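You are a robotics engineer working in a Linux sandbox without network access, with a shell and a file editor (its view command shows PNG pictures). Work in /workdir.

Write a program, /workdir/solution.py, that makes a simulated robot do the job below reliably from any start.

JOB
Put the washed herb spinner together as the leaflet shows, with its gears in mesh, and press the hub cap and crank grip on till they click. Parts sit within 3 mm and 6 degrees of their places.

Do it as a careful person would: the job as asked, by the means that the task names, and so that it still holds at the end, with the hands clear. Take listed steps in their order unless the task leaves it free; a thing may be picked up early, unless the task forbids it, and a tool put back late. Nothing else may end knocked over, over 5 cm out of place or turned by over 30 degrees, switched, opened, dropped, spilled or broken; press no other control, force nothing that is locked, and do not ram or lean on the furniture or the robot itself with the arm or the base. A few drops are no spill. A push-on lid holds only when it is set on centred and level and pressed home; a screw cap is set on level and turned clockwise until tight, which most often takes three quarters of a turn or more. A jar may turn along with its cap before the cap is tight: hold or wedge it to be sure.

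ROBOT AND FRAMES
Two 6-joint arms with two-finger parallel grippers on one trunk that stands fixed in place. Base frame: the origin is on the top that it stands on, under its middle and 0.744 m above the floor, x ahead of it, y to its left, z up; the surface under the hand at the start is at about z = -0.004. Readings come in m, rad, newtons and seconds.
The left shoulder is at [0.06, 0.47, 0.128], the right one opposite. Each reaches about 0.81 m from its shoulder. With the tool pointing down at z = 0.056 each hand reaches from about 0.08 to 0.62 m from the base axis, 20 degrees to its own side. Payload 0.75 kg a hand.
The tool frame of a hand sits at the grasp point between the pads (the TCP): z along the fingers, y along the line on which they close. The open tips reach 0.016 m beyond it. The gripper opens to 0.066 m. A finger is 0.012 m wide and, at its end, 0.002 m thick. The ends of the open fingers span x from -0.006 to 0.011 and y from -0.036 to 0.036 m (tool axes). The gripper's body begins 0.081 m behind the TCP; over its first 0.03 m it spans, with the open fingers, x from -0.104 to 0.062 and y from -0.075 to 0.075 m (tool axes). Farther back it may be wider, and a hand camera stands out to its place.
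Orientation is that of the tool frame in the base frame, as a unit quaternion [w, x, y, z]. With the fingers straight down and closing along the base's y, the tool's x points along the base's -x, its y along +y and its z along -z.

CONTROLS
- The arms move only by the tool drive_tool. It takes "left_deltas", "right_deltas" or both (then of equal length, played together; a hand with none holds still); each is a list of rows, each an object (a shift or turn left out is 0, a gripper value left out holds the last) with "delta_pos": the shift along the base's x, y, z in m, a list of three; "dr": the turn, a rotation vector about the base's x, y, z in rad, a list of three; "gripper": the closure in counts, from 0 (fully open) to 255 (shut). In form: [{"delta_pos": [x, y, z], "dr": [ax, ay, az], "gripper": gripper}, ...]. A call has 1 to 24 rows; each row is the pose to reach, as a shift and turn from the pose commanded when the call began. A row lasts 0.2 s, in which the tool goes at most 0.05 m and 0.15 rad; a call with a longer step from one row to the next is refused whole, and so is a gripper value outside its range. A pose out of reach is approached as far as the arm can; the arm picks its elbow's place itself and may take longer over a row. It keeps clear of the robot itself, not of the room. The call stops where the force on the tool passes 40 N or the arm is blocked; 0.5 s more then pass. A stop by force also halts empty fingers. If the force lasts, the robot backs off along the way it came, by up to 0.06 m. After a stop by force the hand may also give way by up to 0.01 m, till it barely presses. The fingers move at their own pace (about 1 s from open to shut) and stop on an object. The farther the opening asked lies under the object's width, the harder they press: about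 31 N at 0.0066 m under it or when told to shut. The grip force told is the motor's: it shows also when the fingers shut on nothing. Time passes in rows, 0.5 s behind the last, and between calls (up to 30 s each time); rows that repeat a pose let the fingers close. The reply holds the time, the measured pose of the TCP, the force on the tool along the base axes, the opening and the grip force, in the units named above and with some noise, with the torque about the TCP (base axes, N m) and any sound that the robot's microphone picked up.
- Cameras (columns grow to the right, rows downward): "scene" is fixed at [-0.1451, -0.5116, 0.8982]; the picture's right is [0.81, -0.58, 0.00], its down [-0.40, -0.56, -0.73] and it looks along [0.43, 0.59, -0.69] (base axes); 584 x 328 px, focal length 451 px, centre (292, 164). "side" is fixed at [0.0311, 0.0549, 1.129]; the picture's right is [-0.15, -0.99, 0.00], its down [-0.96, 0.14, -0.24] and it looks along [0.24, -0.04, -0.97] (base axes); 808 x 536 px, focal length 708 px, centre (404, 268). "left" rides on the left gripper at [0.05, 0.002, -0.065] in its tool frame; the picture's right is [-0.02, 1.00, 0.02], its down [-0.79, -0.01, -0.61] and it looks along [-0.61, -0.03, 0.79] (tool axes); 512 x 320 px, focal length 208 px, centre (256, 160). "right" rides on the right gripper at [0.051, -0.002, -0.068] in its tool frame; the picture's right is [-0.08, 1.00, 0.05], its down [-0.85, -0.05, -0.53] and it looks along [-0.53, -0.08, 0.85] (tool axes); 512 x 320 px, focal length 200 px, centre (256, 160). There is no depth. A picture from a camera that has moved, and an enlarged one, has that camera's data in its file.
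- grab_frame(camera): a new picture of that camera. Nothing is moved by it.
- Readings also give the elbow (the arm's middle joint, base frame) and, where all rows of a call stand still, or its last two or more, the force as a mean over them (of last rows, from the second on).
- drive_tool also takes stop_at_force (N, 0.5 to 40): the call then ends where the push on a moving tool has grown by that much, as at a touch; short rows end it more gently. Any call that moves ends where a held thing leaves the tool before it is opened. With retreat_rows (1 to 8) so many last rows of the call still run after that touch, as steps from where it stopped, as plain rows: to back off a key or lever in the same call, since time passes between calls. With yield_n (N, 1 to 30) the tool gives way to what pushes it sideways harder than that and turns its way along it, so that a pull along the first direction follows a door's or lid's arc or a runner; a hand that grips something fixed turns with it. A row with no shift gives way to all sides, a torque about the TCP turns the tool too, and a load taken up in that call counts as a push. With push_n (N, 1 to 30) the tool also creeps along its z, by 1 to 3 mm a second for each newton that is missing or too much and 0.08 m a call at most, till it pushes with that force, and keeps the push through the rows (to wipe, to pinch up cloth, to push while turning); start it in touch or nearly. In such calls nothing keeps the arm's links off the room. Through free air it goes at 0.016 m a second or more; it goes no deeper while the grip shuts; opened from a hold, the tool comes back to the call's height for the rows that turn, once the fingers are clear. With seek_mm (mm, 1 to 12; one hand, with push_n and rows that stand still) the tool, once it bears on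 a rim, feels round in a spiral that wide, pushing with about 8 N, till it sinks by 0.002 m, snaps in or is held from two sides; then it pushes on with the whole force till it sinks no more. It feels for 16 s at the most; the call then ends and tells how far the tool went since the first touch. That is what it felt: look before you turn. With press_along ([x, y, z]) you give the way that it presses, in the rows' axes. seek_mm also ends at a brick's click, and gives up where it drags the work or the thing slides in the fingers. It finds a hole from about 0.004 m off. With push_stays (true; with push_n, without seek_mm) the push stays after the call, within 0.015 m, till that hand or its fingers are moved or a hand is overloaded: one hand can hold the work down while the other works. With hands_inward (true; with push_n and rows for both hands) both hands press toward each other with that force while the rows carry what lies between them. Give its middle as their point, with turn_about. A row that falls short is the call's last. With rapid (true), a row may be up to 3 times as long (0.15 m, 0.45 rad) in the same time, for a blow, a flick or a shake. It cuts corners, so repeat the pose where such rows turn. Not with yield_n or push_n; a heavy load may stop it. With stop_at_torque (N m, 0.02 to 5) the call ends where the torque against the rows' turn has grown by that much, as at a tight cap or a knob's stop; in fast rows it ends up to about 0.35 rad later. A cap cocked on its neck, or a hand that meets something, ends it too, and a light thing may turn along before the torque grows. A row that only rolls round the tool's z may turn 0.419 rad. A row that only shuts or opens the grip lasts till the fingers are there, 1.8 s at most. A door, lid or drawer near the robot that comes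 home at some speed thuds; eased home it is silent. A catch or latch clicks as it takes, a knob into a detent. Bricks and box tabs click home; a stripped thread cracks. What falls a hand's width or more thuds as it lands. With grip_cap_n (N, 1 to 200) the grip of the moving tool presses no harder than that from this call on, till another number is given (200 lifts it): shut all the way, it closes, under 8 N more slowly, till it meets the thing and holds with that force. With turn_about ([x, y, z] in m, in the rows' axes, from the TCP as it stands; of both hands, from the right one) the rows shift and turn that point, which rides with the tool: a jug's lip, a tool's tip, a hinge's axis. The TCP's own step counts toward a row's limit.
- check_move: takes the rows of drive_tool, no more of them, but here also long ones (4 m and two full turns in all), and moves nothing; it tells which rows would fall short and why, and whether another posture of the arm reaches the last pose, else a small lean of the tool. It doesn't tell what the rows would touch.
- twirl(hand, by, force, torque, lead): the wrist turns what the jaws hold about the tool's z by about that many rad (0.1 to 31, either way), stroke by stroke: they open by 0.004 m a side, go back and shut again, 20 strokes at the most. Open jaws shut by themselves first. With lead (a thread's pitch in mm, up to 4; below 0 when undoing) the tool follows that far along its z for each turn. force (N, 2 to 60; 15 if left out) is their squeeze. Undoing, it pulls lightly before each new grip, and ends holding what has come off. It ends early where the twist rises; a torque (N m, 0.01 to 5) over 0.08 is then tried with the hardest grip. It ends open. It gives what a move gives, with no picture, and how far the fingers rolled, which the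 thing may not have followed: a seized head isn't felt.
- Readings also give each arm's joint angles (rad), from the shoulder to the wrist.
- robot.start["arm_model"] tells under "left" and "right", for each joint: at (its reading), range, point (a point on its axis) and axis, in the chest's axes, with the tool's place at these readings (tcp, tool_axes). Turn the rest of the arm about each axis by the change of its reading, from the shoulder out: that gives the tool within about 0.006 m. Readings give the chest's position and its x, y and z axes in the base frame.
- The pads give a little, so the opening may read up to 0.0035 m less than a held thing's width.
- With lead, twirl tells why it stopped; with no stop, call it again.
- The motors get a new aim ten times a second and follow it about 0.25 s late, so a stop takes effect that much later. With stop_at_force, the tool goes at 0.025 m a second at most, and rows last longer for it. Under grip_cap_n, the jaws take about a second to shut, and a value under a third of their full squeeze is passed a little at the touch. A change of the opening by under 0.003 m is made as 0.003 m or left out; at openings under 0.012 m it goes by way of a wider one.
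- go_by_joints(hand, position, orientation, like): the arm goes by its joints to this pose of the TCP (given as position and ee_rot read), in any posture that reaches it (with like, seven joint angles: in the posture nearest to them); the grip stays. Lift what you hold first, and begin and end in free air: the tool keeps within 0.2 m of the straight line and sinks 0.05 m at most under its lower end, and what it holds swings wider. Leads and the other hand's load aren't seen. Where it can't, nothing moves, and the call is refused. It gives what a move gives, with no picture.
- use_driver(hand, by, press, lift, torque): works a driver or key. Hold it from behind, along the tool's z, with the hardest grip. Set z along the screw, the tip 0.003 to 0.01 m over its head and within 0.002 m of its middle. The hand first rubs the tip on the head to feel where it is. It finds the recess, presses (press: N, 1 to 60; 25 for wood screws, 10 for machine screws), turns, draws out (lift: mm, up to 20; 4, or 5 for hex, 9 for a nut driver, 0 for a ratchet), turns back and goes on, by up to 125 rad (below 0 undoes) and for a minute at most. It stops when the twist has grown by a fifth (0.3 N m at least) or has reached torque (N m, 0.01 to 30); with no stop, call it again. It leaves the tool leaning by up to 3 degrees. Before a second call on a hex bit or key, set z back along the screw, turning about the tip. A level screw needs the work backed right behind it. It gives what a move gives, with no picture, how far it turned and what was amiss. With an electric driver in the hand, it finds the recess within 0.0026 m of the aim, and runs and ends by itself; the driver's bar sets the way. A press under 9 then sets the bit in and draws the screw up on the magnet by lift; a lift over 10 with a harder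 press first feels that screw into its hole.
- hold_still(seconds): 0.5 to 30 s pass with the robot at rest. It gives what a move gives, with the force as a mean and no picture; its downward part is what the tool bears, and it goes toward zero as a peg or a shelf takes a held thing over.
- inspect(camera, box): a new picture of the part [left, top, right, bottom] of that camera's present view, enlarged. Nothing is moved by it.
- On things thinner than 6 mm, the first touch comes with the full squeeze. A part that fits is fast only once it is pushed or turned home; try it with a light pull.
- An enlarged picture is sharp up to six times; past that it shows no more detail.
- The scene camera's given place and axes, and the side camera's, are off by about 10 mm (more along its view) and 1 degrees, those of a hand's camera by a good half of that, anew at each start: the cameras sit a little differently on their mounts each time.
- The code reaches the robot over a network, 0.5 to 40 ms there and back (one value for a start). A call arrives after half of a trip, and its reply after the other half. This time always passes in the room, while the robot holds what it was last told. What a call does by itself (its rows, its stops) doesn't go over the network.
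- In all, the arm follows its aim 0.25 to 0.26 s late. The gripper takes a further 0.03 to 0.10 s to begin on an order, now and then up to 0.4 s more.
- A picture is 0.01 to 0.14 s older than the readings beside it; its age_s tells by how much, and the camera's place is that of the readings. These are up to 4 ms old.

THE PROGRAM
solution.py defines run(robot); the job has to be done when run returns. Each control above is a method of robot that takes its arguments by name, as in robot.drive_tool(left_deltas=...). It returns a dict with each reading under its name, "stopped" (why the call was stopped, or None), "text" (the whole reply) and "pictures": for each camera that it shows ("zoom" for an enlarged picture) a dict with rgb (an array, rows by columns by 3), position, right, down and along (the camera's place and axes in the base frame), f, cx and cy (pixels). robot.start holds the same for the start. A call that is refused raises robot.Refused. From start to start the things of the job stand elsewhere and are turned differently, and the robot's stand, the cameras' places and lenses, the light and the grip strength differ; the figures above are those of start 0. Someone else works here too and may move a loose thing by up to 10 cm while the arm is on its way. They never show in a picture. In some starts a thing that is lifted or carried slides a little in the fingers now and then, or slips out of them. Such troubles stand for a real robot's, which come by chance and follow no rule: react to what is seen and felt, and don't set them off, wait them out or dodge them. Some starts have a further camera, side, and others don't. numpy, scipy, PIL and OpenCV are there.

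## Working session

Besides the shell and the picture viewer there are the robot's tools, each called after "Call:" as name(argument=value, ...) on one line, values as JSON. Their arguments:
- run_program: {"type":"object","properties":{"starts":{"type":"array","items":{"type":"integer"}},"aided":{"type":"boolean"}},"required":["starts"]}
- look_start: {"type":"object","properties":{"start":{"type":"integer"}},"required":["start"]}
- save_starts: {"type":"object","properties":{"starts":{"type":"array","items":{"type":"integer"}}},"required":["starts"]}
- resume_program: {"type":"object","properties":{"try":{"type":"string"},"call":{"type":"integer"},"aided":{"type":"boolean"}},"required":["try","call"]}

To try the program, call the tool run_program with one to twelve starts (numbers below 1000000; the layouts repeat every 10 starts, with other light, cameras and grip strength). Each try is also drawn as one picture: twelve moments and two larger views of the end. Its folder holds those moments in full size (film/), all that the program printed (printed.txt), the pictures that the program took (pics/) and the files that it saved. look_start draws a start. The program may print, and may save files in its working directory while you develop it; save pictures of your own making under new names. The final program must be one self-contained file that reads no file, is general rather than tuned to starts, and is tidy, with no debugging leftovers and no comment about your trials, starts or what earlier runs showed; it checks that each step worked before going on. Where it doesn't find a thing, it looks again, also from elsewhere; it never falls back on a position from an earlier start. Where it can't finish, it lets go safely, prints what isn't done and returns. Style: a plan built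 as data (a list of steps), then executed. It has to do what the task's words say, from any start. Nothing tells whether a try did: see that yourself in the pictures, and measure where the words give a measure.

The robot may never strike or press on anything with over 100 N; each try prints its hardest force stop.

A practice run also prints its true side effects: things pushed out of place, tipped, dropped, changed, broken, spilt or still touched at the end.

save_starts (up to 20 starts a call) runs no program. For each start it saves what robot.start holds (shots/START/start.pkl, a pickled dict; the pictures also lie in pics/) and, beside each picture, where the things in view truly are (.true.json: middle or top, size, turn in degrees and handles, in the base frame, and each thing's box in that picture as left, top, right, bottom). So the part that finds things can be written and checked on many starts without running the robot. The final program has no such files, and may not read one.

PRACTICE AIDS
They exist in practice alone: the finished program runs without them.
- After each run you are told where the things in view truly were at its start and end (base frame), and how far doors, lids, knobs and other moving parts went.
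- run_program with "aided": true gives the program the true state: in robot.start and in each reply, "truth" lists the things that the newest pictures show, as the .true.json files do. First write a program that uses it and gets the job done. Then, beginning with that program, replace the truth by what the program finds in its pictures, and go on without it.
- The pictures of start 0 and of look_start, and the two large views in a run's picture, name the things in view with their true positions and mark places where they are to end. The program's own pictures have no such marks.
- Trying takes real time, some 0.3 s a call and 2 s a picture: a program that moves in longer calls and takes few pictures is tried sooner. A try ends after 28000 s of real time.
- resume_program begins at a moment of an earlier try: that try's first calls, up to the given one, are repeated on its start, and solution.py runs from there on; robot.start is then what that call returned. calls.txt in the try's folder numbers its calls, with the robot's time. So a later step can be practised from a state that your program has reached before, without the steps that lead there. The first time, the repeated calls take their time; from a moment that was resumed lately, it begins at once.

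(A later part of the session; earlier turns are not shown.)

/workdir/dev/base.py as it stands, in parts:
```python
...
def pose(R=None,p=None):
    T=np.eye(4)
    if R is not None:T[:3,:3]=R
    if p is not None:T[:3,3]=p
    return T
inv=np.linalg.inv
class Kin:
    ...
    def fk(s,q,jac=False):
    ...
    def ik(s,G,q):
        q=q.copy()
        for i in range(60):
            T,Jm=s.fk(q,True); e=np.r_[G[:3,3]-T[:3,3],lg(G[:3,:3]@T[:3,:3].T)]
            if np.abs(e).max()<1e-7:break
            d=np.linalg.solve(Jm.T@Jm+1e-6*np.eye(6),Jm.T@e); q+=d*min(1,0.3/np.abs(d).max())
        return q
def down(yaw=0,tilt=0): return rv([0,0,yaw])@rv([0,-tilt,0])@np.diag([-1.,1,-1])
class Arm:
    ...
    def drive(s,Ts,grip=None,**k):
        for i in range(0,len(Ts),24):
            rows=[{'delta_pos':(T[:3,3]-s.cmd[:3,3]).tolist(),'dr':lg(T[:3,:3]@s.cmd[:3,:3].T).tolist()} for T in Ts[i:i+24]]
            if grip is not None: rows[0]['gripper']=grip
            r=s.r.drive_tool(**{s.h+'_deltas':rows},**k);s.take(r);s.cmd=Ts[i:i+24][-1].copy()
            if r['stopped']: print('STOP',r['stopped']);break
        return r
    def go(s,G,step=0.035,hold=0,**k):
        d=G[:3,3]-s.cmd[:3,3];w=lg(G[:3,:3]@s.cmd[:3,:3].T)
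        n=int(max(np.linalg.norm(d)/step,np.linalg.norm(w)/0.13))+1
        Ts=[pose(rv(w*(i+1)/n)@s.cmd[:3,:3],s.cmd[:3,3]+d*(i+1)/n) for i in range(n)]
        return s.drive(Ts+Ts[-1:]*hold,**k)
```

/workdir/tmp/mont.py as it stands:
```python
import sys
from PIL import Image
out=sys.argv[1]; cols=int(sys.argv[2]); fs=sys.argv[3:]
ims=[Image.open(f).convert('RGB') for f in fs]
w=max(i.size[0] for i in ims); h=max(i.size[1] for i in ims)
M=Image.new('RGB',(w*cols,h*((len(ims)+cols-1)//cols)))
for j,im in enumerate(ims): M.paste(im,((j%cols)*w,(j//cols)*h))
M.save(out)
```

```bash
cd /workdir; cat > tmp/a.py <<'E'
import sys,glob,cv2; sys.path.insert(0,'dev')
from base import *
np.set_printoptions(precision=1,suppress=True,linewidth=200)
for d in sorted(glob.glob('runs/*/log.pkl'))[-1:]:
    kd,log=pickle.load(open(d,'rb')); k=Kin.__new__(Kin);k.__dict__=kd
    for l in log:
        print(l['m'],l['t'],(l['T'][:3,3]-l['G'][:3,3])*1000,(k.ik(l['T'],l['q'])-l['qc'])*1000,l['F'])
E
python3 tmp/a.py
```

```text
a 7.7 [-3.7  0.9 -5.3] [ 2.7  1.5 16.   3.  -3.7  2.5] [-2.9  1.7 -0.6]
a 13.1 [-2.5  1.8 -7.3] [-1.2  5.2 17.5  3.7 -7.  -3.4] [ 0.2 -0.9  0. ]
a 18.5 [-2.8  1.7 -5.4] [-0.8  0.4 17.8  4.2 -7.  -1.2] [-0.8  1.5 -1.3]
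a 23.9 [-2.   1.  -5.9] [ 0.5  3.5 15.2  1.6 -8.6 -1.3] [ 1.1 -0.8 -1.1]
a 29.2 [-2.4  2.6 -6.5] [-2.3  4.7 15.5  2.4 -2.  -4.2] [-3.6  3.1 -1.8]
a 34.6 [-2.9  0.2 -7.1] [ 1.5  7.1 14.4  5.6 -6.4 -1.1] [ 3.3 -2.3 -1.1]
a 40.0 [-3.   2.  -5.6] [-1.1  3.8 13.9  4.4 -0.1 -3.5] [-1.3  0.1 -1. ]
a 45.4 [-2.3  2.4 -6.4] [-2.6  3.7 16.5  3.7 -4.5 -4.9] [-1.2  1.6 -1.5]
a 50.8 [-2.2  0.4 -5.6] [ 1.9  3.6 13.8  1.6 -7.3  2. ] [ 1.8 -1.5  0.4]
a 56.2 [-2.   3.  -4.7] [-4.3 -1.  17.5  4.1 -5.2 -2.2] [-1.9  1.9 -1.3]
a 61.5 [-2.1  1.3 -5. ] [ 0.5  0.8 15.8  0.9 -8.4 -1.2] [ 2.3 -1.5 -0.3]
a 66.9 [-2.5  1.2 -6.5] [-0.3  3.1 17.7  4.2 -9.5 -2.7] [ 2.7 -2.2 -0.2]
b 72.1 [-1.7  1.8 -5.1] [-2.3  1.5 15.2  3.5 -7.4 -0.1] [ 0.9 -0.1  0.3]
b 77.3 [-1.8  0.9 -5.6] [-1.7  4.3 13.   6.1 -6.7 -2.6] [ 2.  -1.5  0.5]
b 82.5 [-3.2  0.3 -6.4] [ 2.7  6.  13.3  3.7 -3.6  0.4] [ 0.3 -0.5 -0.3]
b 87.7 [-3.   1.1 -5.8] [-0.   3.9 14.2  5.6 -3.1  1.8] [ 2.6 -0.9  0.9]
b 92.9 [-3.1  0.8 -5.5] [ 1.6  0.4 18.2  3.5 -9.2  1.3] [ 0.1 -1.1  0.3]
b 98.1 [-3.4  0.7 -6. ] [ 0.5  3.7 15.2  7.5 -4.6 -0.8] [-0.9  0.5 -1.5]
b 103.3 [-2.8  2.4 -6.7] [-2.1  4.  17.2  4.5 -3.6 -2.6] [-3.3  2.5 -1.8]
b 108.5 [-3.   1.9 -6. ] [ 0.7  2.4 17.2  1.1 -5.   0.9] [-4.3  2.6 -2.3]
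b 113.6 [-2.5  1.7 -5.8] [-1.5  2.7 16.   4.9 -5.6 -5.9] [ 0.9  1.3 -0.5]
b 118.8 [-3.3  1.8 -8.3] [ 0.   7.8 17.2  3.9 -2.9 -2.2] [-1.8  2.9 -2.5]
b 124.0 [-1.5  0.5 -4.7] [-1.7  6.7  6.7  6.8 -0.9 -2.7] [ 3.  -1.3  1. ]
b 129.2 [-2.1  1.4 -5.1] [-2.1  2.  14.6  6.1 -6.  -2.9] [-0.3  0.4 -1. ]
c 134.6 [-3.   1.5 -5.6] [ 1.4  2.6 15.4  1.1 -3.5  1.6] [-1.1  1.  -0.5]
c 140.0 [-2.7  0.5 -4.8] [ 0.4  2.3 13.1  6.1 -4.8 -0.4] [ 2.  -1.3  0.9]
c 145.3 [-3.   1.3 -6. ] [-0.4  3.6 15.3  5.6 -3.9 -3. ] [0.3 0.2 0.1]
c 150.7 [-2.8  0.9 -5.7] [ 0.4  3.5 14.4  4.9 -4.8 -2.1] [ 1.  -2.5 -0.2]
c 156.1 [-3.2  1.  -8.5] [-0.2  7.8 17.9  6.9 -6.9 -3.1] [ 3.1 -2.   0.1]
c 161.5 [-2.   1.5 -4.3] [-1.  -0.4 15.3  2.8 -7.4  1.4] [ 1.  -0.1  1.7]
c 166.9 [-3.3  0.8 -5.8] [ 1.8  1.6 17.6  4.1 -7.9 -0.6] [-0.2  0.7 -0.2]
c 172.3 [-3.5  2.1 -7.5] [ 0.2  4.9 18.5  3.  -3.2  2.6] [-2.2  1.8 -2.2]
c 177.7 [-2.7  2.2 -6.6] [-2.9  4.1 16.9  6.2 -4.  -3.7] [-2.5  2.5 -2.2]
c 183.1 [-1.4  0.9 -4.2] [-1.3  0.8 13.   4.  -8.9 -1.7] [ 2.8 -0.7  0.9]
c 188.5 [-3.8  0.3 -7.8] [ 2.4  6.4 17.7  6.2 -7.1 -0.4] [-1.2  1.  -1.4]
c 193.8 [-1.1  2.3 -6.6] [-3.2  7.5 12.   1.7 -3.1 -5. ] [ 1.8 -0.4 -0.2]
d 196.4 [-2.9  2.5 -5.8] [-0.9  2.1 16.8  1.8 -2.5  1.7] [-3.1  2.4 -1.5]
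d 199.0 [-1.8  1.7 -6.7] [-1.7  5.5 15.   2.9 -6.7 -3.8] [-1.9  1.4 -1.5]
d 201.6 [-2.5  1.6 -7.7] [-2.   6.7 16.8  6.3 -6.5 -2.9] [ 0.6 -1.  -0.3]
d 204.2 [-3.9  1.7 -7.3] [ 0.2  5.6 17.   5.8 -1.3 -0.6] [-0.6 -0.5 -0.4]
d 206.8 [-2.2  1.6 -5.8] [-0.   4.6 13.4  1.1 -3.4  0.2] [-1.5  2.7  0.7]
d 209.4 [-1.3  1.4 -5.1] [-1.3  3.8 12.   1.6 -5.8 -1.3] [ 2.2 -1.2  0.9]
d 211.9 [-3.8  2.6 -8. ] [-1.6  4.6 20.8  5.7 -4.  -2.4] [-1.2  1.3 -1.6]
d 214.5 [-2.8  2.2 -7.5] [-0.5  4.2 19.8  1.8 -7.6 -0.5] [-1.6  1.3 -1.5]
d 217.1 [-4.5  1.7 -5.6] [ 2.  -0.7 20.2  3.6 -3.8 -0.2] [-2.7  3.3 -2. ]
d 219.7 [-3.2  1.4 -6.6] [-0.2  3.4 17.7  5.6 -6.1  1.7] [-0.6  1.2 -0.7]
d 222.3 [-2.7  1.3 -5.7] [-0.3  1.6 17.2  4.2 -7.5 -0.7] [-0.9 -0.1 -0.2]
d 224.9 [-2.6  1.7 -7.6] [-0.9  5.7 17.8  3.6 -7.7 -1.3] [ 1.6 -0.7 -1.6]
e 227.3 [-3.8  2.1 -7.6] [ 0.3  1.6 23.8  3.7 -9.6 -1.9] [-0.3 -0.1  1.8]
e 229.7 [-3.4  1.2 -5.8] [ 1.3  3.2 15.3  3.7 -2.8  3.5] [0.7 0.6 1.8]
e 232.0 [-3.7  1.6 -6.8] [-1.7  0.9 21.9  9.5 -9.2  1.2] [0.2 0.5 1.7]
e 234.4 [-2.7  1.2 -6.3] [-1.9  5.6 13.6  8.2 -3.  -0.6] [0.1 1.7 3.1]
e 236.8 [-3.3  1.4 -6.7] [-1.   2.6 19.2  7.5 -7.4  0.5] [1.4 0.5 1.2]
e 239.2 [-2.6  1.3 -7.3] [-1.   5.8 16.8  5.8 -7.7  4.5] [0.3 0.6 2.3]
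e 241.6 [-3.1  1.  -5.2] [ 0.4 -0.7 18.8  5.4 -9.3 -2.1] [ 0.5 -0.2  1.6]
e 244.0 [-2.3  2.  -7.2] [-3.2  5.8 16.4  6.3 -5.3 -5.9] [0.5 1.2 1.8]
e 246.4 [-4.5  1.3 -7.2] [ 1.8  0.8 23.3  5.5 -9.  -0.8] [1.3 1.1 1.8]
e 248.8 [-3.   2.  -5.9] [-1.7  2.3 16.7  5.5 -4.  -2.4] [-0.2  0.6  1.6]
e 251.1 [-3.   0.9 -5.8] [ 1.6  3.4 15.1  2.9 -4.7  4. ] [0.9 0.7 1.9]
e 253.5 [-3.4  1.3 -7.7] [-1.9  4.1 20.4  9.9 -8.8 -1. ] [0.7 0.1 2.1]
h 256.1 [-3.4  1.3 -7.8] [-1.9  4.2 20.6  9.9 -9.2 -1. ] [ 1.7 -0.3  1.8]
h 258.6 [-3.4  1.3 -7.8] [-1.9  4.2 20.6  9.9 -9.2 -1. ] [1.  0.5 1. ]
h 261.2 [-3.4  1.3 -7.8] [-1.9  4.2 20.6  9.9 -9.2 -1. ] [ 1.7 -1.   2.2]
h 263.7 [-3.4  1.3 -7.8] [-1.9  4.2 20.6  9.9 -9.2 -1. ] [1.9 0.2 2.2]
h 266.3 [-3.4  1.3 -7.8] [-1.9  4.2 20.6  9.9 -9.2 -1. ] [ 2.2 -0.3  1.9]
h 268.8 [-3.4  1.3 -7.8] [-1.9  4.2 20.6  9.9 -9.2 -1. ] [ 1.5 -1.1  2.2]
z 269.5 [-3.4  1.3 -7.8] [-1.9  4.2 20.6  9.9 -9.2 -1. ] [ 1.5 -0.8  2.6]
z 270.3 [-3.4  1.3 -7.8] [-1.9  4.2 20.6  9.9 -9.2 -1. ] [ 1.1 -0.8  2.3]
z 271.0 [-3.4  1.3 -7.8] [-1.9  4.2 20.6  9.9 -9.2 -1. ] [ 1.6 -0.7  1.9]
z 271.8 [-3.4  1.3 -7.8] [-1.9  4.2 20.6  9.9 -9.2 -1. ] [1.7 0.7 2.4]
z 272.5 [-3.4  1.3 -7.8] [-1.9  4.2 20.6  9.9 -9.2 -1. ] [ 0.8 -0.3  2.5]
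z 273.2 [-3.4  1.3 -7.8] [-1.9  4.2 20.6  9.9 -9.2 -1. ] [ 1.2 -0.6  2. ]
```

```bash
cd /workdir; cat > dev/e3.py <<'E'
def run(robot):
    a=Arm(robot,'left'); log=[]; rng=np.random.default_rng(0)
    W=np.array([5.5,11,8,4,2,7])*1e-3
    P=[0.38,0.2,0.17]
    G=pose(down(np.arctan2(P[1]-0.47,P[0]-0.06)),P); a.go(G)
    q0=a.k.ik(G,a.q); D=np.array([1,1,-1,0,0,0.])
    for m,step,rows in [('a',0.0002,1),('b',0.001,1),('c',0.004,1),('d',0.004,8),('e',0.001,8)]:
        a.drive([a.k.fk(q0+W*D*x) for x in [-4,-4,-3,-2,-1,0]])
        q=q0.copy()
        for n in range(12):
            a.drive([a.k.fk(q+D*step*(i+1)/rows) for i in range(rows)]); q=q+D*step
            log.append(dict(m=m,G=a.cmd,qc=q,q=a.q,T=a.T,F=a.F,M=a.M,t=a.last['t']))
    pickle.dump((a.k.__dict__,log),open('log.pkl','wb'))
E
cat dev/base.py dev/e3.py > solution.py
```

```text
(no output)
```

Call:
run_program(starts=[0])

```text
start 0: the program ran to its end; ended at 89 s after 66 calls; force stops 0; side effects: none; picture: runs/006_start0/film.png
truly, at the start (base frame, m): spinner bowl middle [0.38, 0.183, 0.036], turned -63.0 degrees; spinner basket middle [0.268, 0.36, 0.026], turned -121.0 degrees; drive plate middle [0.453, 0.37, 0.023], turned -97.0 degrees; spinner lid middle [0.459, -0.045, 0.009], turned -102.0 degrees; pinion gear middle [0.518, 0.448, 0.005], turned -72.0 degrees; idler gear middle [0.269, -0.138, 0.005], turned -94.0 degrees; idler gear middle [0.26, 0.169, 0.005], turned -111.0 degrees; idler gear middle [0.256, 0.121, 0.005], turned -63.0 degrees; crank wheel middle [0.322, -0.016, 0.017], turned -99.0 degrees; hub cap middle [0.225, 0.013, 0.003], turned 87.0 degrees; crank grip middle [0.173, 0.218, 0.009], turned 78.0 degrees; sediment cartridge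 middle [0.452, -0.395, 0.042], turned -106.0 degrees; resin cartridge middle [0.34, -0.371, 0.042], turned -116.0 degrees; filter base middle [0.369, -0.571, 0.019], turned -107.0 degrees; filter housing middle [0.486, -0.293, 0.056], turned 103.0 degrees; seal ring middle [0.226, -0.458, 0.012], turned -92.0 degrees
truly, at the end (base frame, m): spinner bowl middle [0.38, 0.183, 0.036], turned -63.0 degrees; spinner basket middle [0.268, 0.36, 0.026], turned -121.0 degrees; drive plate middle [0.453, 0.37, 0.023], turned -97.0 degrees; spinner lid middle [0.459, -0.045, 0.009], turned -102.0 degrees; pinion gear middle [0.518, 0.448, 0.005], turned -72.0 degrees; idler gear middle [0.269, -0.138, 0.005], turned -94.0 degrees; idler gear middle [0.26, 0.169, 0.005], turned -111.0 degrees; idler gear middle [0.256, 0.121, 0.005], turned -63.0 degrees; crank wheel middle [0.322, -0.016, 0.017], turned -99.0 degrees; hub cap middle [0.225, 0.013, 0.003], turned 87.0 degrees; crank grip middle [0.173, 0.218, 0.009], turned 78.0 degrees; sediment cartridge middle [0.452, -0.395, 0.042], turned -106.0 degrees; resin cartridge middle [0.34, -0.371, 0.042], turned -116.0 degrees; filter base middle [0.369, -0.571, 0.019], turned -107.0 degrees; filter housing middle [0.486, -0.293, 0.056], turned 103.0 degrees; seal ring middle [0.226, -0.458, 0.012], turned -92.0 degrees
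```

```bash
cd /workdir; python3 tmp/a.py
```

```text
a 4.8 [-3.2  3.6 -3.5] [-3.3 -8.1 23.   3.5 -5.6  7.5] [-5.   4.7 -1.9]
a 5.6 [-2.5  3.4 -4. ] [-4.1 -5.6 21.2  3.5 -6.2  7. ] [-4.9  5.3 -2.7]
a 6.3 [-2.5  3.5 -3.9] [-4.3 -5.8 21.4  3.5 -6.2  7. ] [-5.4  4.  -1.7]
a 7.0 [-2.5  3.6 -3.9] [-4.5 -6.  21.6  3.5 -6.2  7. ] [-4.8  4.5 -2. ]
a 7.8 [-2.4  3.7 -3.9] [-4.7 -6.2 21.8  3.5 -6.2  7. ] [-5.9  3.4 -1.2]
a 8.5 [-2.4  3.8 -3.9] [-4.9 -6.4 22.   3.5 -6.2  7. ] [-5.2  3.6 -2.2]
a 9.3 [-2.4  3.9 -3.8] [-5.1 -6.6 22.2  3.5 -6.2  7. ] [-5.8  3.4 -2.5]
a 10.0 [-2.4  4.  -3.8] [-5.3 -6.8 22.4  3.5 -6.2  7. ] [-5.2  4.7 -1.5]
a 10.7 [-2.4  4.1 -3.8] [-5.5 -7.  22.6  3.5 -6.2  7. ] [-5.5  5.3 -2.8]
a 11.5 [-2.4  4.2 -3.8] [-5.7 -7.2 22.8  3.5 -6.2  7. ] [-4.4  4.8 -3. ]
a 12.2 [-2.4  4.3 -3.7] [-5.9 -7.4 23.   3.5 -6.2  7. ] [-5.7  4.4 -2.3]
a 12.9 [-2.6  4.2 -3.7] [-5.7 -6.4 21.5  4.2 -3.9  5.4] [-5.8  5.5 -1.8]
b 15.4 [-2.4  3.9 -3. ] [-5.6 -8.8 22.3  4.7 -6.8  4. ] [-4.2  3.7 -2.4]
b 16.2 [-2.4  4.4 -2.9] [-6.6 -9.8 23.3  4.7 -6.8  4. ] [-4.6  4.3 -0.6]
b 16.9 [-2.3  4.9 -2.7] [ -7.6 -10.8  24.3   4.7  -6.8   4. ] [-5.   4.  -1.5]
b 17.6 [-2.3  5.4 -2.6] [ -8.6 -11.8  25.3   4.7  -6.8   4. ] [-4.3  4.3 -1.1]
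b 18.4 [-2.4  5.7 -2.6] [ -8.9 -12.8  26.7   4.7  -7.1   4.7] [-4.5  4.1 -1.2]
b 19.1 [-2.   5.5 -3.3] [-8.7 -9.2 23.9  3.5 -5.4  6.1] [-5.3  4.8 -1.6]
b 20.0 [-2.3  4.5 -3.3] [-6.  -9.1 24.1  2.8 -7.5  3.6] [-5.3  4.3 -1.5]
b 20.7 [-2.3  4.8 -3.3] [-6.8 -8.6 23.4  3.5 -5.4  1.1] [-5.   5.6 -3.1]
b 21.4 [-1.7  4.7 -3.5] [-7.6 -6.6 21.2  3.5 -5.2  1.3] [-5.7  5.9 -2.1]
b 22.2 [-2.2  3.9 -3.4] [-5.3 -6.3 20.4  3.5 -4.6  2.7] [-5.1  5.3 -1.9]
b 22.9 [-2.1  4.4 -3.2] [-6.3 -7.3 21.4  3.5 -4.6  2.7] [-5.8  5.5 -2. ]
b 23.7 [-2.2  4.7 -3.1] [-5.9 -7.7 21.4  1.6 -3.7  4.4] [-2.8  2.9 -1.2]
c 26.1 [-2.3  4.5 -3.6] [-7.  -5.1 19.4  4.9 -1.2  3. ] [-5.2  5.  -2.2]
c 26.9 [-2.3  4.8 -3.5] [-6.8 -8.5 23.9  3.5 -6.   3.7] [-4.8  5.8 -2.3]
c 27.6 [-2.7  4.2 -3.2] [-5.1 -8.3 22.6  3.5 -5.   3. ] [-4.1  4.3 -1.3]
c 28.4 [-3.1  4.4 -3.2] [-4.8 -9.9 24.9  3.5 -5.7  2.9] [-5.4  4.9 -2.6]
c 29.2 [-2.3  4.6 -3.3] [-6.6 -7.1 21.3  4.2 -3.   0.5] [-4.8  6.5 -2.6]
c 29.9 [-3.  4. -4.] [-3.5 -6.8 23.3  2.4 -4.5  1.6] [-5.5  5.3 -1.5]
c 30.7 [-1.9  4.4 -2.8] [-7.2 -7.6 20.3  5.5 -4.1  3.4] [-5.3  5.4 -1.9]
c 31.4 [-2.5  4.  -2.5] [-5.2 -9.6 22.2  4.8 -5.8  3.1] [-5.8  4.7 -2.5]
c 32.1 [-2.1  4.1 -2.8] [-6.4 -7.4 20.3  5.5 -4.2  1.4] [-4.3  4.7 -1.7]
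c 32.9 [-2.3  5.2 -3.3] [ -8.  -10.1  25.8   5.5  -7.1   1.9] [-5.2  4.5 -1.7]
c 33.6 [-2.4  5.1 -2.9] [ -6.7 -10.1  24.3   3.7  -4.9   3. ] [-4.9  5.  -2. ]
c 34.4 [-3.   5.  -3.8] [ -4.3 -11.8  29.8   1.1  -9.8   3.5] [-5.   5.6 -2.2]
d 38.2 [-1.9  4.2 -2.8] [-7.7 -5.5 17.3  6.1 -1.2  2.2] [-5.8  5.7 -2.2]
d 40.4 [-2.   4.6 -3. ] [-7.5 -9.3 23.3  4.7 -7.2  2.9] [-4.8  4.2 -1.4]
d 42.5 [-2.2  5.  -3.4] [-7.3 -8.7 23.8  3.5 -5.8  2.7] [-4.7  3.9 -1.5]
d 44.7 [-3.   4.8 -3.8] [ -5.6 -10.2  27.4   3.5  -7.8   2.1] [-4.7  5.1 -3. ]
d 46.8 [-2.8  5.1 -3.6] [ -6.4 -10.6  27.3   3.5  -7.3   0.8] [-5.4  4.5 -1.8]
d 48.9 [-2.6  5.  -3.3] [-5.9 -8.4 23.1  2.4 -2.8  3.6] [-4.9  4.8 -3.4]
d 51.1 [-1.9  4.7 -3.1] [-7.7 -8.1 22.   5.5 -5.3  1. ] [-1.8  2.3 -0.9]
d 53.2 [-2.5  4.5 -3.4] [-5.5 -8.6 23.7  3.6 -5.8  2.9] [-3.3  5.6 -1. ]
d 55.4 [-2.2  4.8 -3. ] [-6.2 -9.9 24.5  2.9 -7.1  1.9] [-3.4  3.7 -0.8]
d 57.5 [-2.2  4.7 -3.4] [-5.9 -6.5 20.9  2.5 -2.5  2.6] [-5.  6. -3.]
d 59.6 [-2.5  5.4 -2.7] [-6.5 -9.4 22.6  2.5 -1.4  1.5] [-4.5  4.8 -2.3]
d 61.8 [-1.3  5.5 -3. ] [-10.2  -7.6  21.    6.3  -2.9   1.3] [-5.8  5.3 -2.4]
e 65.7 [-2.1  3.9 -3.3] [-5.8 -4.9 17.9  4.1 -1.8 -0.5] [-4.2  4.  -1.9]
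e 67.8 [-2.5  4.1 -3.1] [-5.3 -7.5 20.9  3.5 -4.   1.1] [-3.   2.7 -2.2]
e 69.9 [-2.4  4.4 -2.5] [-5.9 -8.3 20.3  3.4 -2.6 -0.4] [-3.4  3.2 -0.7]
e 72.1 [-2.4  3.9 -2.5] [ -5.4 -10.1  22.6   4.   -7.6  -1.5] [-3.1  2.5 -0.5]
e 74.2 [-2.6  4.1 -2.4] [ -5.3 -11.2  23.8   4.   -7.7  -0.5] [-2.7  3.9 -1.2]
e 76.3 [-2.6  4.1 -2.7] [ -5.4 -10.9  24.4   4.   -8.5  -1.4] [-5.8  4.1 -1.5]
e 78.5 [-2.5  4.6 -2.5] [ -6.4 -11.9  25.4   4.   -8.5  -1.4] [-5.1  5.3 -1.9]
e 80.6 [-2.6  4.9 -2.5] [ -6.2 -11.2  24.4   2.8  -5.6  -0. ] [-4.6  4.4 -1. ]
e 82.8 [-2.1  4.4 -2.4] [ -6.7 -10.5  22.9   4.   -7.5  -1.6] [-3.7  3.6 -0.6]
e 84.9 [-2.2  4.5 -2.6] [-6.1 -9.3 21.8  2.8 -5.   0.2] [-3.8  5.2 -0.8]
e 87.0 [-1.6  4.3 -2.8] [-7.2 -4.8 16.4  4.2 -0.4 -0.8] [-5.8  5.4 -1.6]
e 89.2 [-1.8  4.4 -2.7] [-7.2 -5.4 16.9  4.2 -0.2  0.2] [-3.1  3.5 -1.6]
```

```bash
cd /workdir; cat > tmp/b.py <<'E'
import sys,glob,cv2; sys.path.insert(0,'dev')
from base import *
np.set_printoptions(precision=2,suppress=True,linewidth=200)
kd,log=pickle.load(open('runs/005_start0/log.pkl','rb')); k=Kin.__new__(Kin);k.__dict__=kd
log=[l for l in log if 'pic' in l]
def cam(p): return pose(Rot.from_matrix(np.array([p['right'],p['down'],p['along']]).T).as_matrix(),p['position'])
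X=np.array([inv(l['T'])@cam(l['pic']) for l in log]); Xm=pose(Rot.from_matrix(X[:,:3,:3]).mean().as_matrix(),X[:,:3,3].mean(0))
print(X[:,:3,3].std(0)*1000)
A=cv2.cvtColor(log[0]['pic']['rgb'],cv2.COLOR_RGB2GRAY); cv2.imwrite('tmp/a.png',log[0]['pic']['rgb'][...,::-1])
Q=[]
for l in log:
    T=cam(l['pic'])@inv(Xm); T[:3,3]=l['T'][:3,3]; q=k.ik(T,l['q']);Q.append(q)
    if l['m'] in 'ae': print(l['m'],(q-l['qc'])*1000,(q-l['q'])*1000)
Q=np.array(Q)
for j in range(6):
    s=np.linspace(0.5e-3,3e-3,1000); c=np.abs(np.exp(2j*np.pi*Q[:,j][None]/s[:,None]).mean(1)); print(j,s[c.argmax()],c.max())
E
python3 tmp/b.py
```

```text
[0.15 0.15 0.16]
a [ 2.89  1.88 15.44  2.53 -2.87  2.94] [ 0.69 -0.31 -0.12  0.44  0.19  0.04]
a [-1.54  4.99 17.83  4.47 -7.45 -3.26] [-0.74 -1.2   0.28  1.37 -1.39 -1.16]
a [-0.13  1.44 16.39  2.87 -5.   -0.36] [-1.34 -0.75 -1.16 -0.23  1.06 -1.27]
a [ 0.37  3.93 14.52  1.91 -7.66 -1.42] [-0.84 -0.26 -1.04 -0.19  0.4  -0.32]
a [-2.48  3.83 16.8   2.86 -3.69 -4.18] [-1.3  -0.34 -0.02  0.76 -1.38 -0.7 ]
a [ 1.52  7.98 13.12  5.59 -4.7  -1.11] [-1.   -0.09 -1.32  0.49  1.12 -0.33]
a [-0.51  3.47 14.36  3.15 -0.72 -2.87] [ 0.89 -0.91 -0.1   0.06 -0.57 -0.17]
a [-2.34  3.51 16.84  3.01 -4.97 -3.9 ] [-1.39  0.12 -0.85 -0.09  0.41 -0.64]
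a [ 1.42  4.14 13.06  2.61 -6.36  2.53] [-0.51 -0.22  0.41  0.51 -0.03 -0.1 ]
a [-3.75 -1.68 18.42  2.81 -6.45 -2.41] [ 0.45 -0.05 -0.52  0.7   1.17  0.1 ]
a [-0.35  1.43 14.95  2.66 -7.26 -1.6 ] [-0.25 -0.16  0.49  0.56 -0.88 -1.19]
a [ 0.02  3.04 17.78  3.39 -9.68 -2.93] [-0.27  0.87  0.23  0.29  0.36  0.08]
e [ 0.12  2.12 22.96  4.07 -8.51 -1.91] [ 0.91 -0.07  0.41  0.97  1.55  0.19]
e [ 1.19  3.18 15.3   3.99 -2.75  2.3 ] [-0.01 -1.01 -0.26  0.89  0.31 -0.6 ]
e [-1.64  1.39 21.28  9.42 -8.31  0.88] [-0.84  1.2   0.72  0.32 -0.25 -0.02]
e [-2.04  5.43 13.82  8.54 -3.27 -1.77] [ 0.76 -0.76  0.26 -0.56 -0.21 -0.67]
e [-0.73  2.82 18.84  6.83 -6.93  0.87] [ 0.05  0.16  0.07 -0.27 -1.17 -2.05]
e [-1.12  6.51 15.87  6.07 -6.36  2.69] [-0.12  0.89 -2.66  0.97  0.1  -1.01]
e [ 0.8  -0.21 18.04  4.59 -8.29 -0.78] [-0.26 -0.09 -0.27 -0.52 -0.79  0.46]
e [-3.26  6.9  14.79  6.5  -3.07 -5.11] [ 0.26  0.96 -1.14 -0.6   0.11 -0.3 ]
e [ 2.1   1.06 22.94  4.95 -8.6  -1.54] [ 0.08  0.19 -0.25 -0.16  0.78 -0.27]
e [-1.52  2.68 16.21  5.24 -3.24 -1.89] [-0.1  -0.76  0.17  0.14  0.54 -1.17]
e [ 0.84  3.41 15.08  4.57 -4.58  1.63] [-0.59  0.77 -0.24  1.46  1.7  -1.5 ]
e [-1.94  4.32 20.1   9.95 -8.47 -1.71] [-0.99 -1.03  0.61 -0.16 -0.32 -0.46]
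0 0.0006401401401401401 0.29042821803916513
1 0.0007452452452452452 0.2852233686264059
2 0.0006451451451451452 0.3189495071073597
3 0.003 0.4125713469417349
4 0.002772272272272272 0.25771216789636914
5 0.0028223223223223224 0.34051578254253234
```

View /workdir/tmp/a.png

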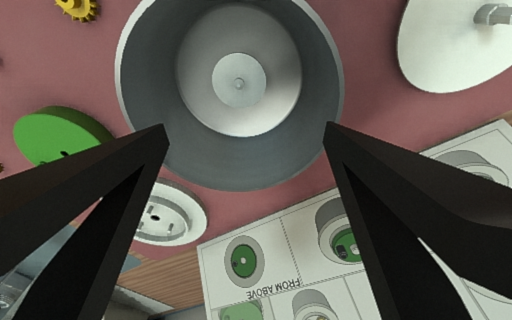

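```bash
cd /workdir; cat > tmp/b.py <<'E'
import sys,glob,cv2; sys.path.insert(0,'dev')
from base import *
np.set_printoptions(precision=2,suppress=True,linewidth=200)
kd,log=pickle.load(open('runs/005_start0/log.pkl','rb')); k=Kin.__new__(Kin);k.__dict__=kd
log=[l for l in log if 'pic' in l]
def cam(p): return pose(Rot.from_matrix(np.array([p['right'],p['down'],p['along']]).T).as_matrix(),p['position'])
X=np.array([inv(l['T'])@cam(l['pic']) for l in log]); Xm=pose(Rot.from_matrix(X[:,:3,:3]).mean().as_matrix(),X[:,:3,3].mean(0))
g=lambda l:cv2.cvtColor(l['pic']['rgb'],cv2.COLOR_RGB2GRAY).astype(np.float32)
A=g(log[0])[40:120,200:280]
C=cam(log[0]['pic']); r=C[:3,:3]@[(240-256)/207.8,(80-160)/207.8,1]; P=C[:3,3]+r*(0.004-C[2,3])/r[2]
def pr(C): x=(inv(C)@np.r_[P,1])[:3]; return x[:2]/x[2]*207.8+[256,160]
out=[]
for l in log:
    W=np.array([[1,0,200],[0,1,40]],np.float32); W[:,2]+=pr(cam(l['pic']))-[240,80]
    _,W=cv2.findTransformECC(A,g(l),W,cv2.MOTION_TRANSLATION,(3,100,1e-6))
    uv=W[:,2]+40
    out.append(np.r_[uv-pr(cam(l['pic'])),uv-pr(l['T']@Xm),uv-pr(k.fk(l['q'])@Xm),uv-pr(l['G']@Xm)])
out=np.array(out)
for i in range(5): print(out[i*12:i*12+12].mean(0),out[i*12:i*12+12].std(0))
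print(out[-24:])
E
python3 tmp/b.py
```

```text
[-0.08 -0.27 -0.08 -0.26 -0.12 -0.51  0.68  6.69] [0.19 0.41 0.34 0.46 0.35 0.4  0.85 1.17]
[-0.04 -0.14 -0.07 -0.11 -0.12 -0.28  1.18  6.77] [0.14 0.35 0.21 0.42 0.4  0.54 0.71 1.36]
[-0.16 -0.42 -0.17 -0.36 -0.15 -0.58  1.07  6.65] [0.29 0.47 0.32 0.41 0.22 0.49 0.96 1.85]
[-0.1  -0.28 -0.04 -0.45 -0.2  -0.55  0.77  7.49] [0.22 0.36 0.28 0.43 0.41 0.62 0.7  1.55]
[-0.04 -0.28 -0.06 -0.2  -0.03 -0.31  1.62  7.58] [0.21 0.4  0.31 0.48 0.46 0.52 0.52 0.88]
[[-0.01 -0.27 -0.08 -0.33 -0.57 -0.18  0.02  7.97]
 [-0.02 -0.41  0.01 -0.58 -0.42 -0.19  0.03  6.24]
 [ 0.04 -0.47  0.17 -0.38  0.03 -0.84  1.17  7.64]
 [-0.45  0.09 -0.41 -0.12 -0.54  0.1   1.52  9.66]
 [ 0.07  0.23  0.38  0.02  0.   -0.02  0.57  6.78]
 [ 0.23 -0.36  0.48 -0.85  0.41 -1.55  0.23  4.32]
 [-0.12 -0.69 -0.18 -0.89  0.3  -1.27  0.96  9.77]
 [-0.33  0.11 -0.2   0.22 -0.46  0.41 -0.07  8.81]
 [-0.23 -0.53 -0.06 -0.92  0.24 -0.94  2.11  8.07]
 [-0.21  0.26 -0.18  0.12 -0.41 -0.18  1.43  7.83]
 [ 0.23 -0.88  0.08 -1.13 -0.01 -0.44  1.23  5.42]
 [-0.41 -0.5  -0.53 -0.57 -0.99 -1.46 -0.01  7.41]
 [-0.19 -0.05 -0.35 -0.26  0.36  0.37  0.86  9.01]
 [ 0.01 -0.15  0.13 -0.11  0.42 -0.41  1.83  7.57]
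 [ 0.23  0.07  0.01  0.25 -0.3   0.72  2.32  8.36]
 [-0.09 -0.24 -0.04 -0.19  0.07 -0.28  1.77  7.11]
 [ 0.17 -0.54  0.51 -0.6   0.52 -0.99  2.46  7.11]
 [ 0.18  0.32  0.26  0.78  0.47 -0.52  1.43  8.14]
 [-0.24 -0.17 -0.53 -0.1  -0.73 -0.66  1.38  5.96]
 [ 0.1   0.28  0.21  0.44  0.06 -0.09  0.82  8.42]
 [-0.06 -0.85 -0.32 -0.49 -0.25 -0.37  2.26  8.55]
 [ 0.12 -1.02  0.06 -0.97  0.15 -0.94  1.16  6.94]
 [-0.23 -0.47 -0.11 -0.41 -0.09  0.26  1.4   6.46]
 [-0.49 -0.53 -0.56 -0.75 -1.03 -0.88  1.74  7.39]]
```

```bash
cd /workdir
cat > dev/e4.py <<'E'
def proj(p,P):
    d=np.array(P)-p['position']
    z=d@p['along']
    return p['cx']+p['f']*(d@p['right'])/z, p['cy']+p['f']*(d@p['down'])/z, z
def run(robot):
    A={h:Arm(robot,h) for h in ('left','right')}; log=[]
    tr=[t for t in robot.start['truth'] if any(w in t['name'] for w in ['spinner ','gear','crank','hub','drive']) and 'leaf' not in t['name']]
    for h,sy in (('left',0.47),('right',-0.47)):
        a=A[h]
        a.go(pose(down(0),[0.33,sy,0.25]))
    for cam in ['side','scene']:
        p=robot.grab_frame(camera=cam)['pictures'][cam]
        for t in tr:
            u,v,z=proj(p,t['centre']); h=max(max(t['size'])*0.62*p['f']/z+4,p['rgb'].shape[0]/12)
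            log.append(dict(cam=cam,t=t,pic=robot.inspect(camera=cam,box=[u-h*1.4,v-h,u+h*1.4,v+h])['pictures']['zoom']))
    for h,sy in (('left',0.47),('right',-0.47)):
        a=A[h]
        for t in sorted(tr,key=lambda t:-t['centre'][1]*sy):
            c=np.array(t['centre'])
            if (c[1]>0.0)!=(h=='left'): continue
            yaw=np.arctan2(c[1]-sy,c[0]-0.06); u=np.array([np.cos(yaw),np.sin(yaw),0])
            P=np.r_[c[:2],0.16]-u*0.03
            a.go(pose(down(yaw,0.2),P))
            for tilt,back,up in ((0.1,0.0,0.04),(0.45,0.0,0.045)):
                P=np.r_[c[:2],t['foot_top_z'][1]+up]-u*back
                a.go(pose(down(yaw,tilt),P),hold=1)
                p=robot.grab_frame(camera=h)['pictures'][h]
                uu,v,z=proj(p,c); hh=min(max(t['size'])*0.62*p['f']/z+14,70)
                z=robot.inspect(camera=h,box=[uu-hh*1.6,max(0,v-hh),uu+hh*1.6,max(0,v-hh)+2*hh])['pictures']['zoom']
                log.append(dict(cam=h,t=t,pic=p,zoom=z,T=a.T,q=a.q))
            P[2]=0.16;a.go(pose(down(yaw,0.2),P))
        a.go(pose(down(0),[0.33,sy,0.25]))
    pickle.dump(log,open('log.pkl','wb'))
E
cat dev/base.py dev/e4.py > solution.py
```

```text
(no output)
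```

Call:
run_program(starts=[0], aided=true)

```text
start 0: the program ran to its end; ended at 73 s after 116 calls; force stops 0; side effects: none; picture: runs/007_start0/film.png
truly, at the start (base frame, m): spinner bowl middle [0.38, 0.183, 0.036], turned -63.0 degrees; spinner basket middle [0.268, 0.36, 0.026], turned -121.0 degrees; drive plate middle [0.453, 0.37, 0.023], turned -97.0 degrees; spinner lid middle [0.459, -0.045, 0.009], turned -102.0 degrees; pinion gear middle [0.518, 0.448, 0.005], turned -72.0 degrees; idler gear middle [0.269, -0.138, 0.005], turned -94.0 degrees; idler gear middle [0.26, 0.169, 0.005], turned -111.0 degrees; idler gear middle [0.256, 0.121, 0.005], turned -63.0 degrees; crank wheel middle [0.322, -0.016, 0.017], turned -99.0 degrees; hub cap middle [0.225, 0.013, 0.003], turned 87.0 degrees; crank grip middle [0.173, 0.218, 0.009], turned 78.0 degrees; sediment cartridge middle [0.452, -0.395, 0.042], turned -106.0 degrees; resin cartridge middle [0.34, -0.371, 0.042], turned -116.0 degrees; filter base middle [0.369, -0.571, 0.019], turned -107.0 degrees; filter housing middle [0.486, -0.293, 0.056], turned 103.0 degrees; seal ring middle [0.226, -0.458, 0.012], turned -92.0 degrees
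truly, at the end (base frame, m): spinner bowl middle [0.38, 0.183, 0.036], turned -63.0 degrees; spinner basket middle [0.268, 0.36, 0.026], turned -121.0 degrees; drive plate middle [0.453, 0.37, 0.023], turned -97.0 degrees; spinner lid middle [0.459, -0.045, 0.009], turned -102.0 degrees; pinion gear middle [0.518, 0.448, 0.005], turned -72.0 degrees; idler gear middle [0.269, -0.138, 0.005], turned -94.0 degrees; idler gear middle [0.26, 0.169, 0.005], turned -111.0 degrees; idler gear middle [0.256, 0.121, 0.005], turned -63.0 degrees; crank wheel middle [0.322, -0.016, 0.017], turned -99.0 degrees; hub cap middle [0.225, 0.013, 0.003], turned 87.0 degrees; crank grip middle [0.173, 0.218, 0.009], turned 78.0 degrees; resin cartridge middle [0.34, -0.371, 0.042], turned -116.0 degrees; orange lolly stick middle [0.365, 0.612, 0.044], turned -92.0 degrees; purple lolly stick middle [0.29, 0.614, 0.044], turned -92.0 degrees; sediment cartridge middle [0.452, -0.395, 0.042], turned -106.0 degrees; seal ring middle [0.226, -0.458, 0.012], turned -92.0 degrees
```

```bash
cd /workdir; cat > tmp/b.py <<'E'
import pickle,numpy as np,cv2
log=pickle.load(open('runs/007_start0/log.pkl','rb'))
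L=[l for l in log if 'zoom' in l]
seen=set();rows=[]
for a,b in zip(L[::2],L[1::2]):
    if a['t']['name'] in seen: continue
    seen.add(a['t']['name']); rows.append(np.hstack([a['pic']['rgb'],a['zoom']['rgb'],b['zoom']['rgb']]))
cv2.imwrite('tmp/a.png',np.vstack(rows[:5])[...,::-1]);cv2.imwrite('tmp/b.png',np.vstack(rows[5:])[...,::-1])
E
python3 tmp/b.py
```

```text
(no output)
```

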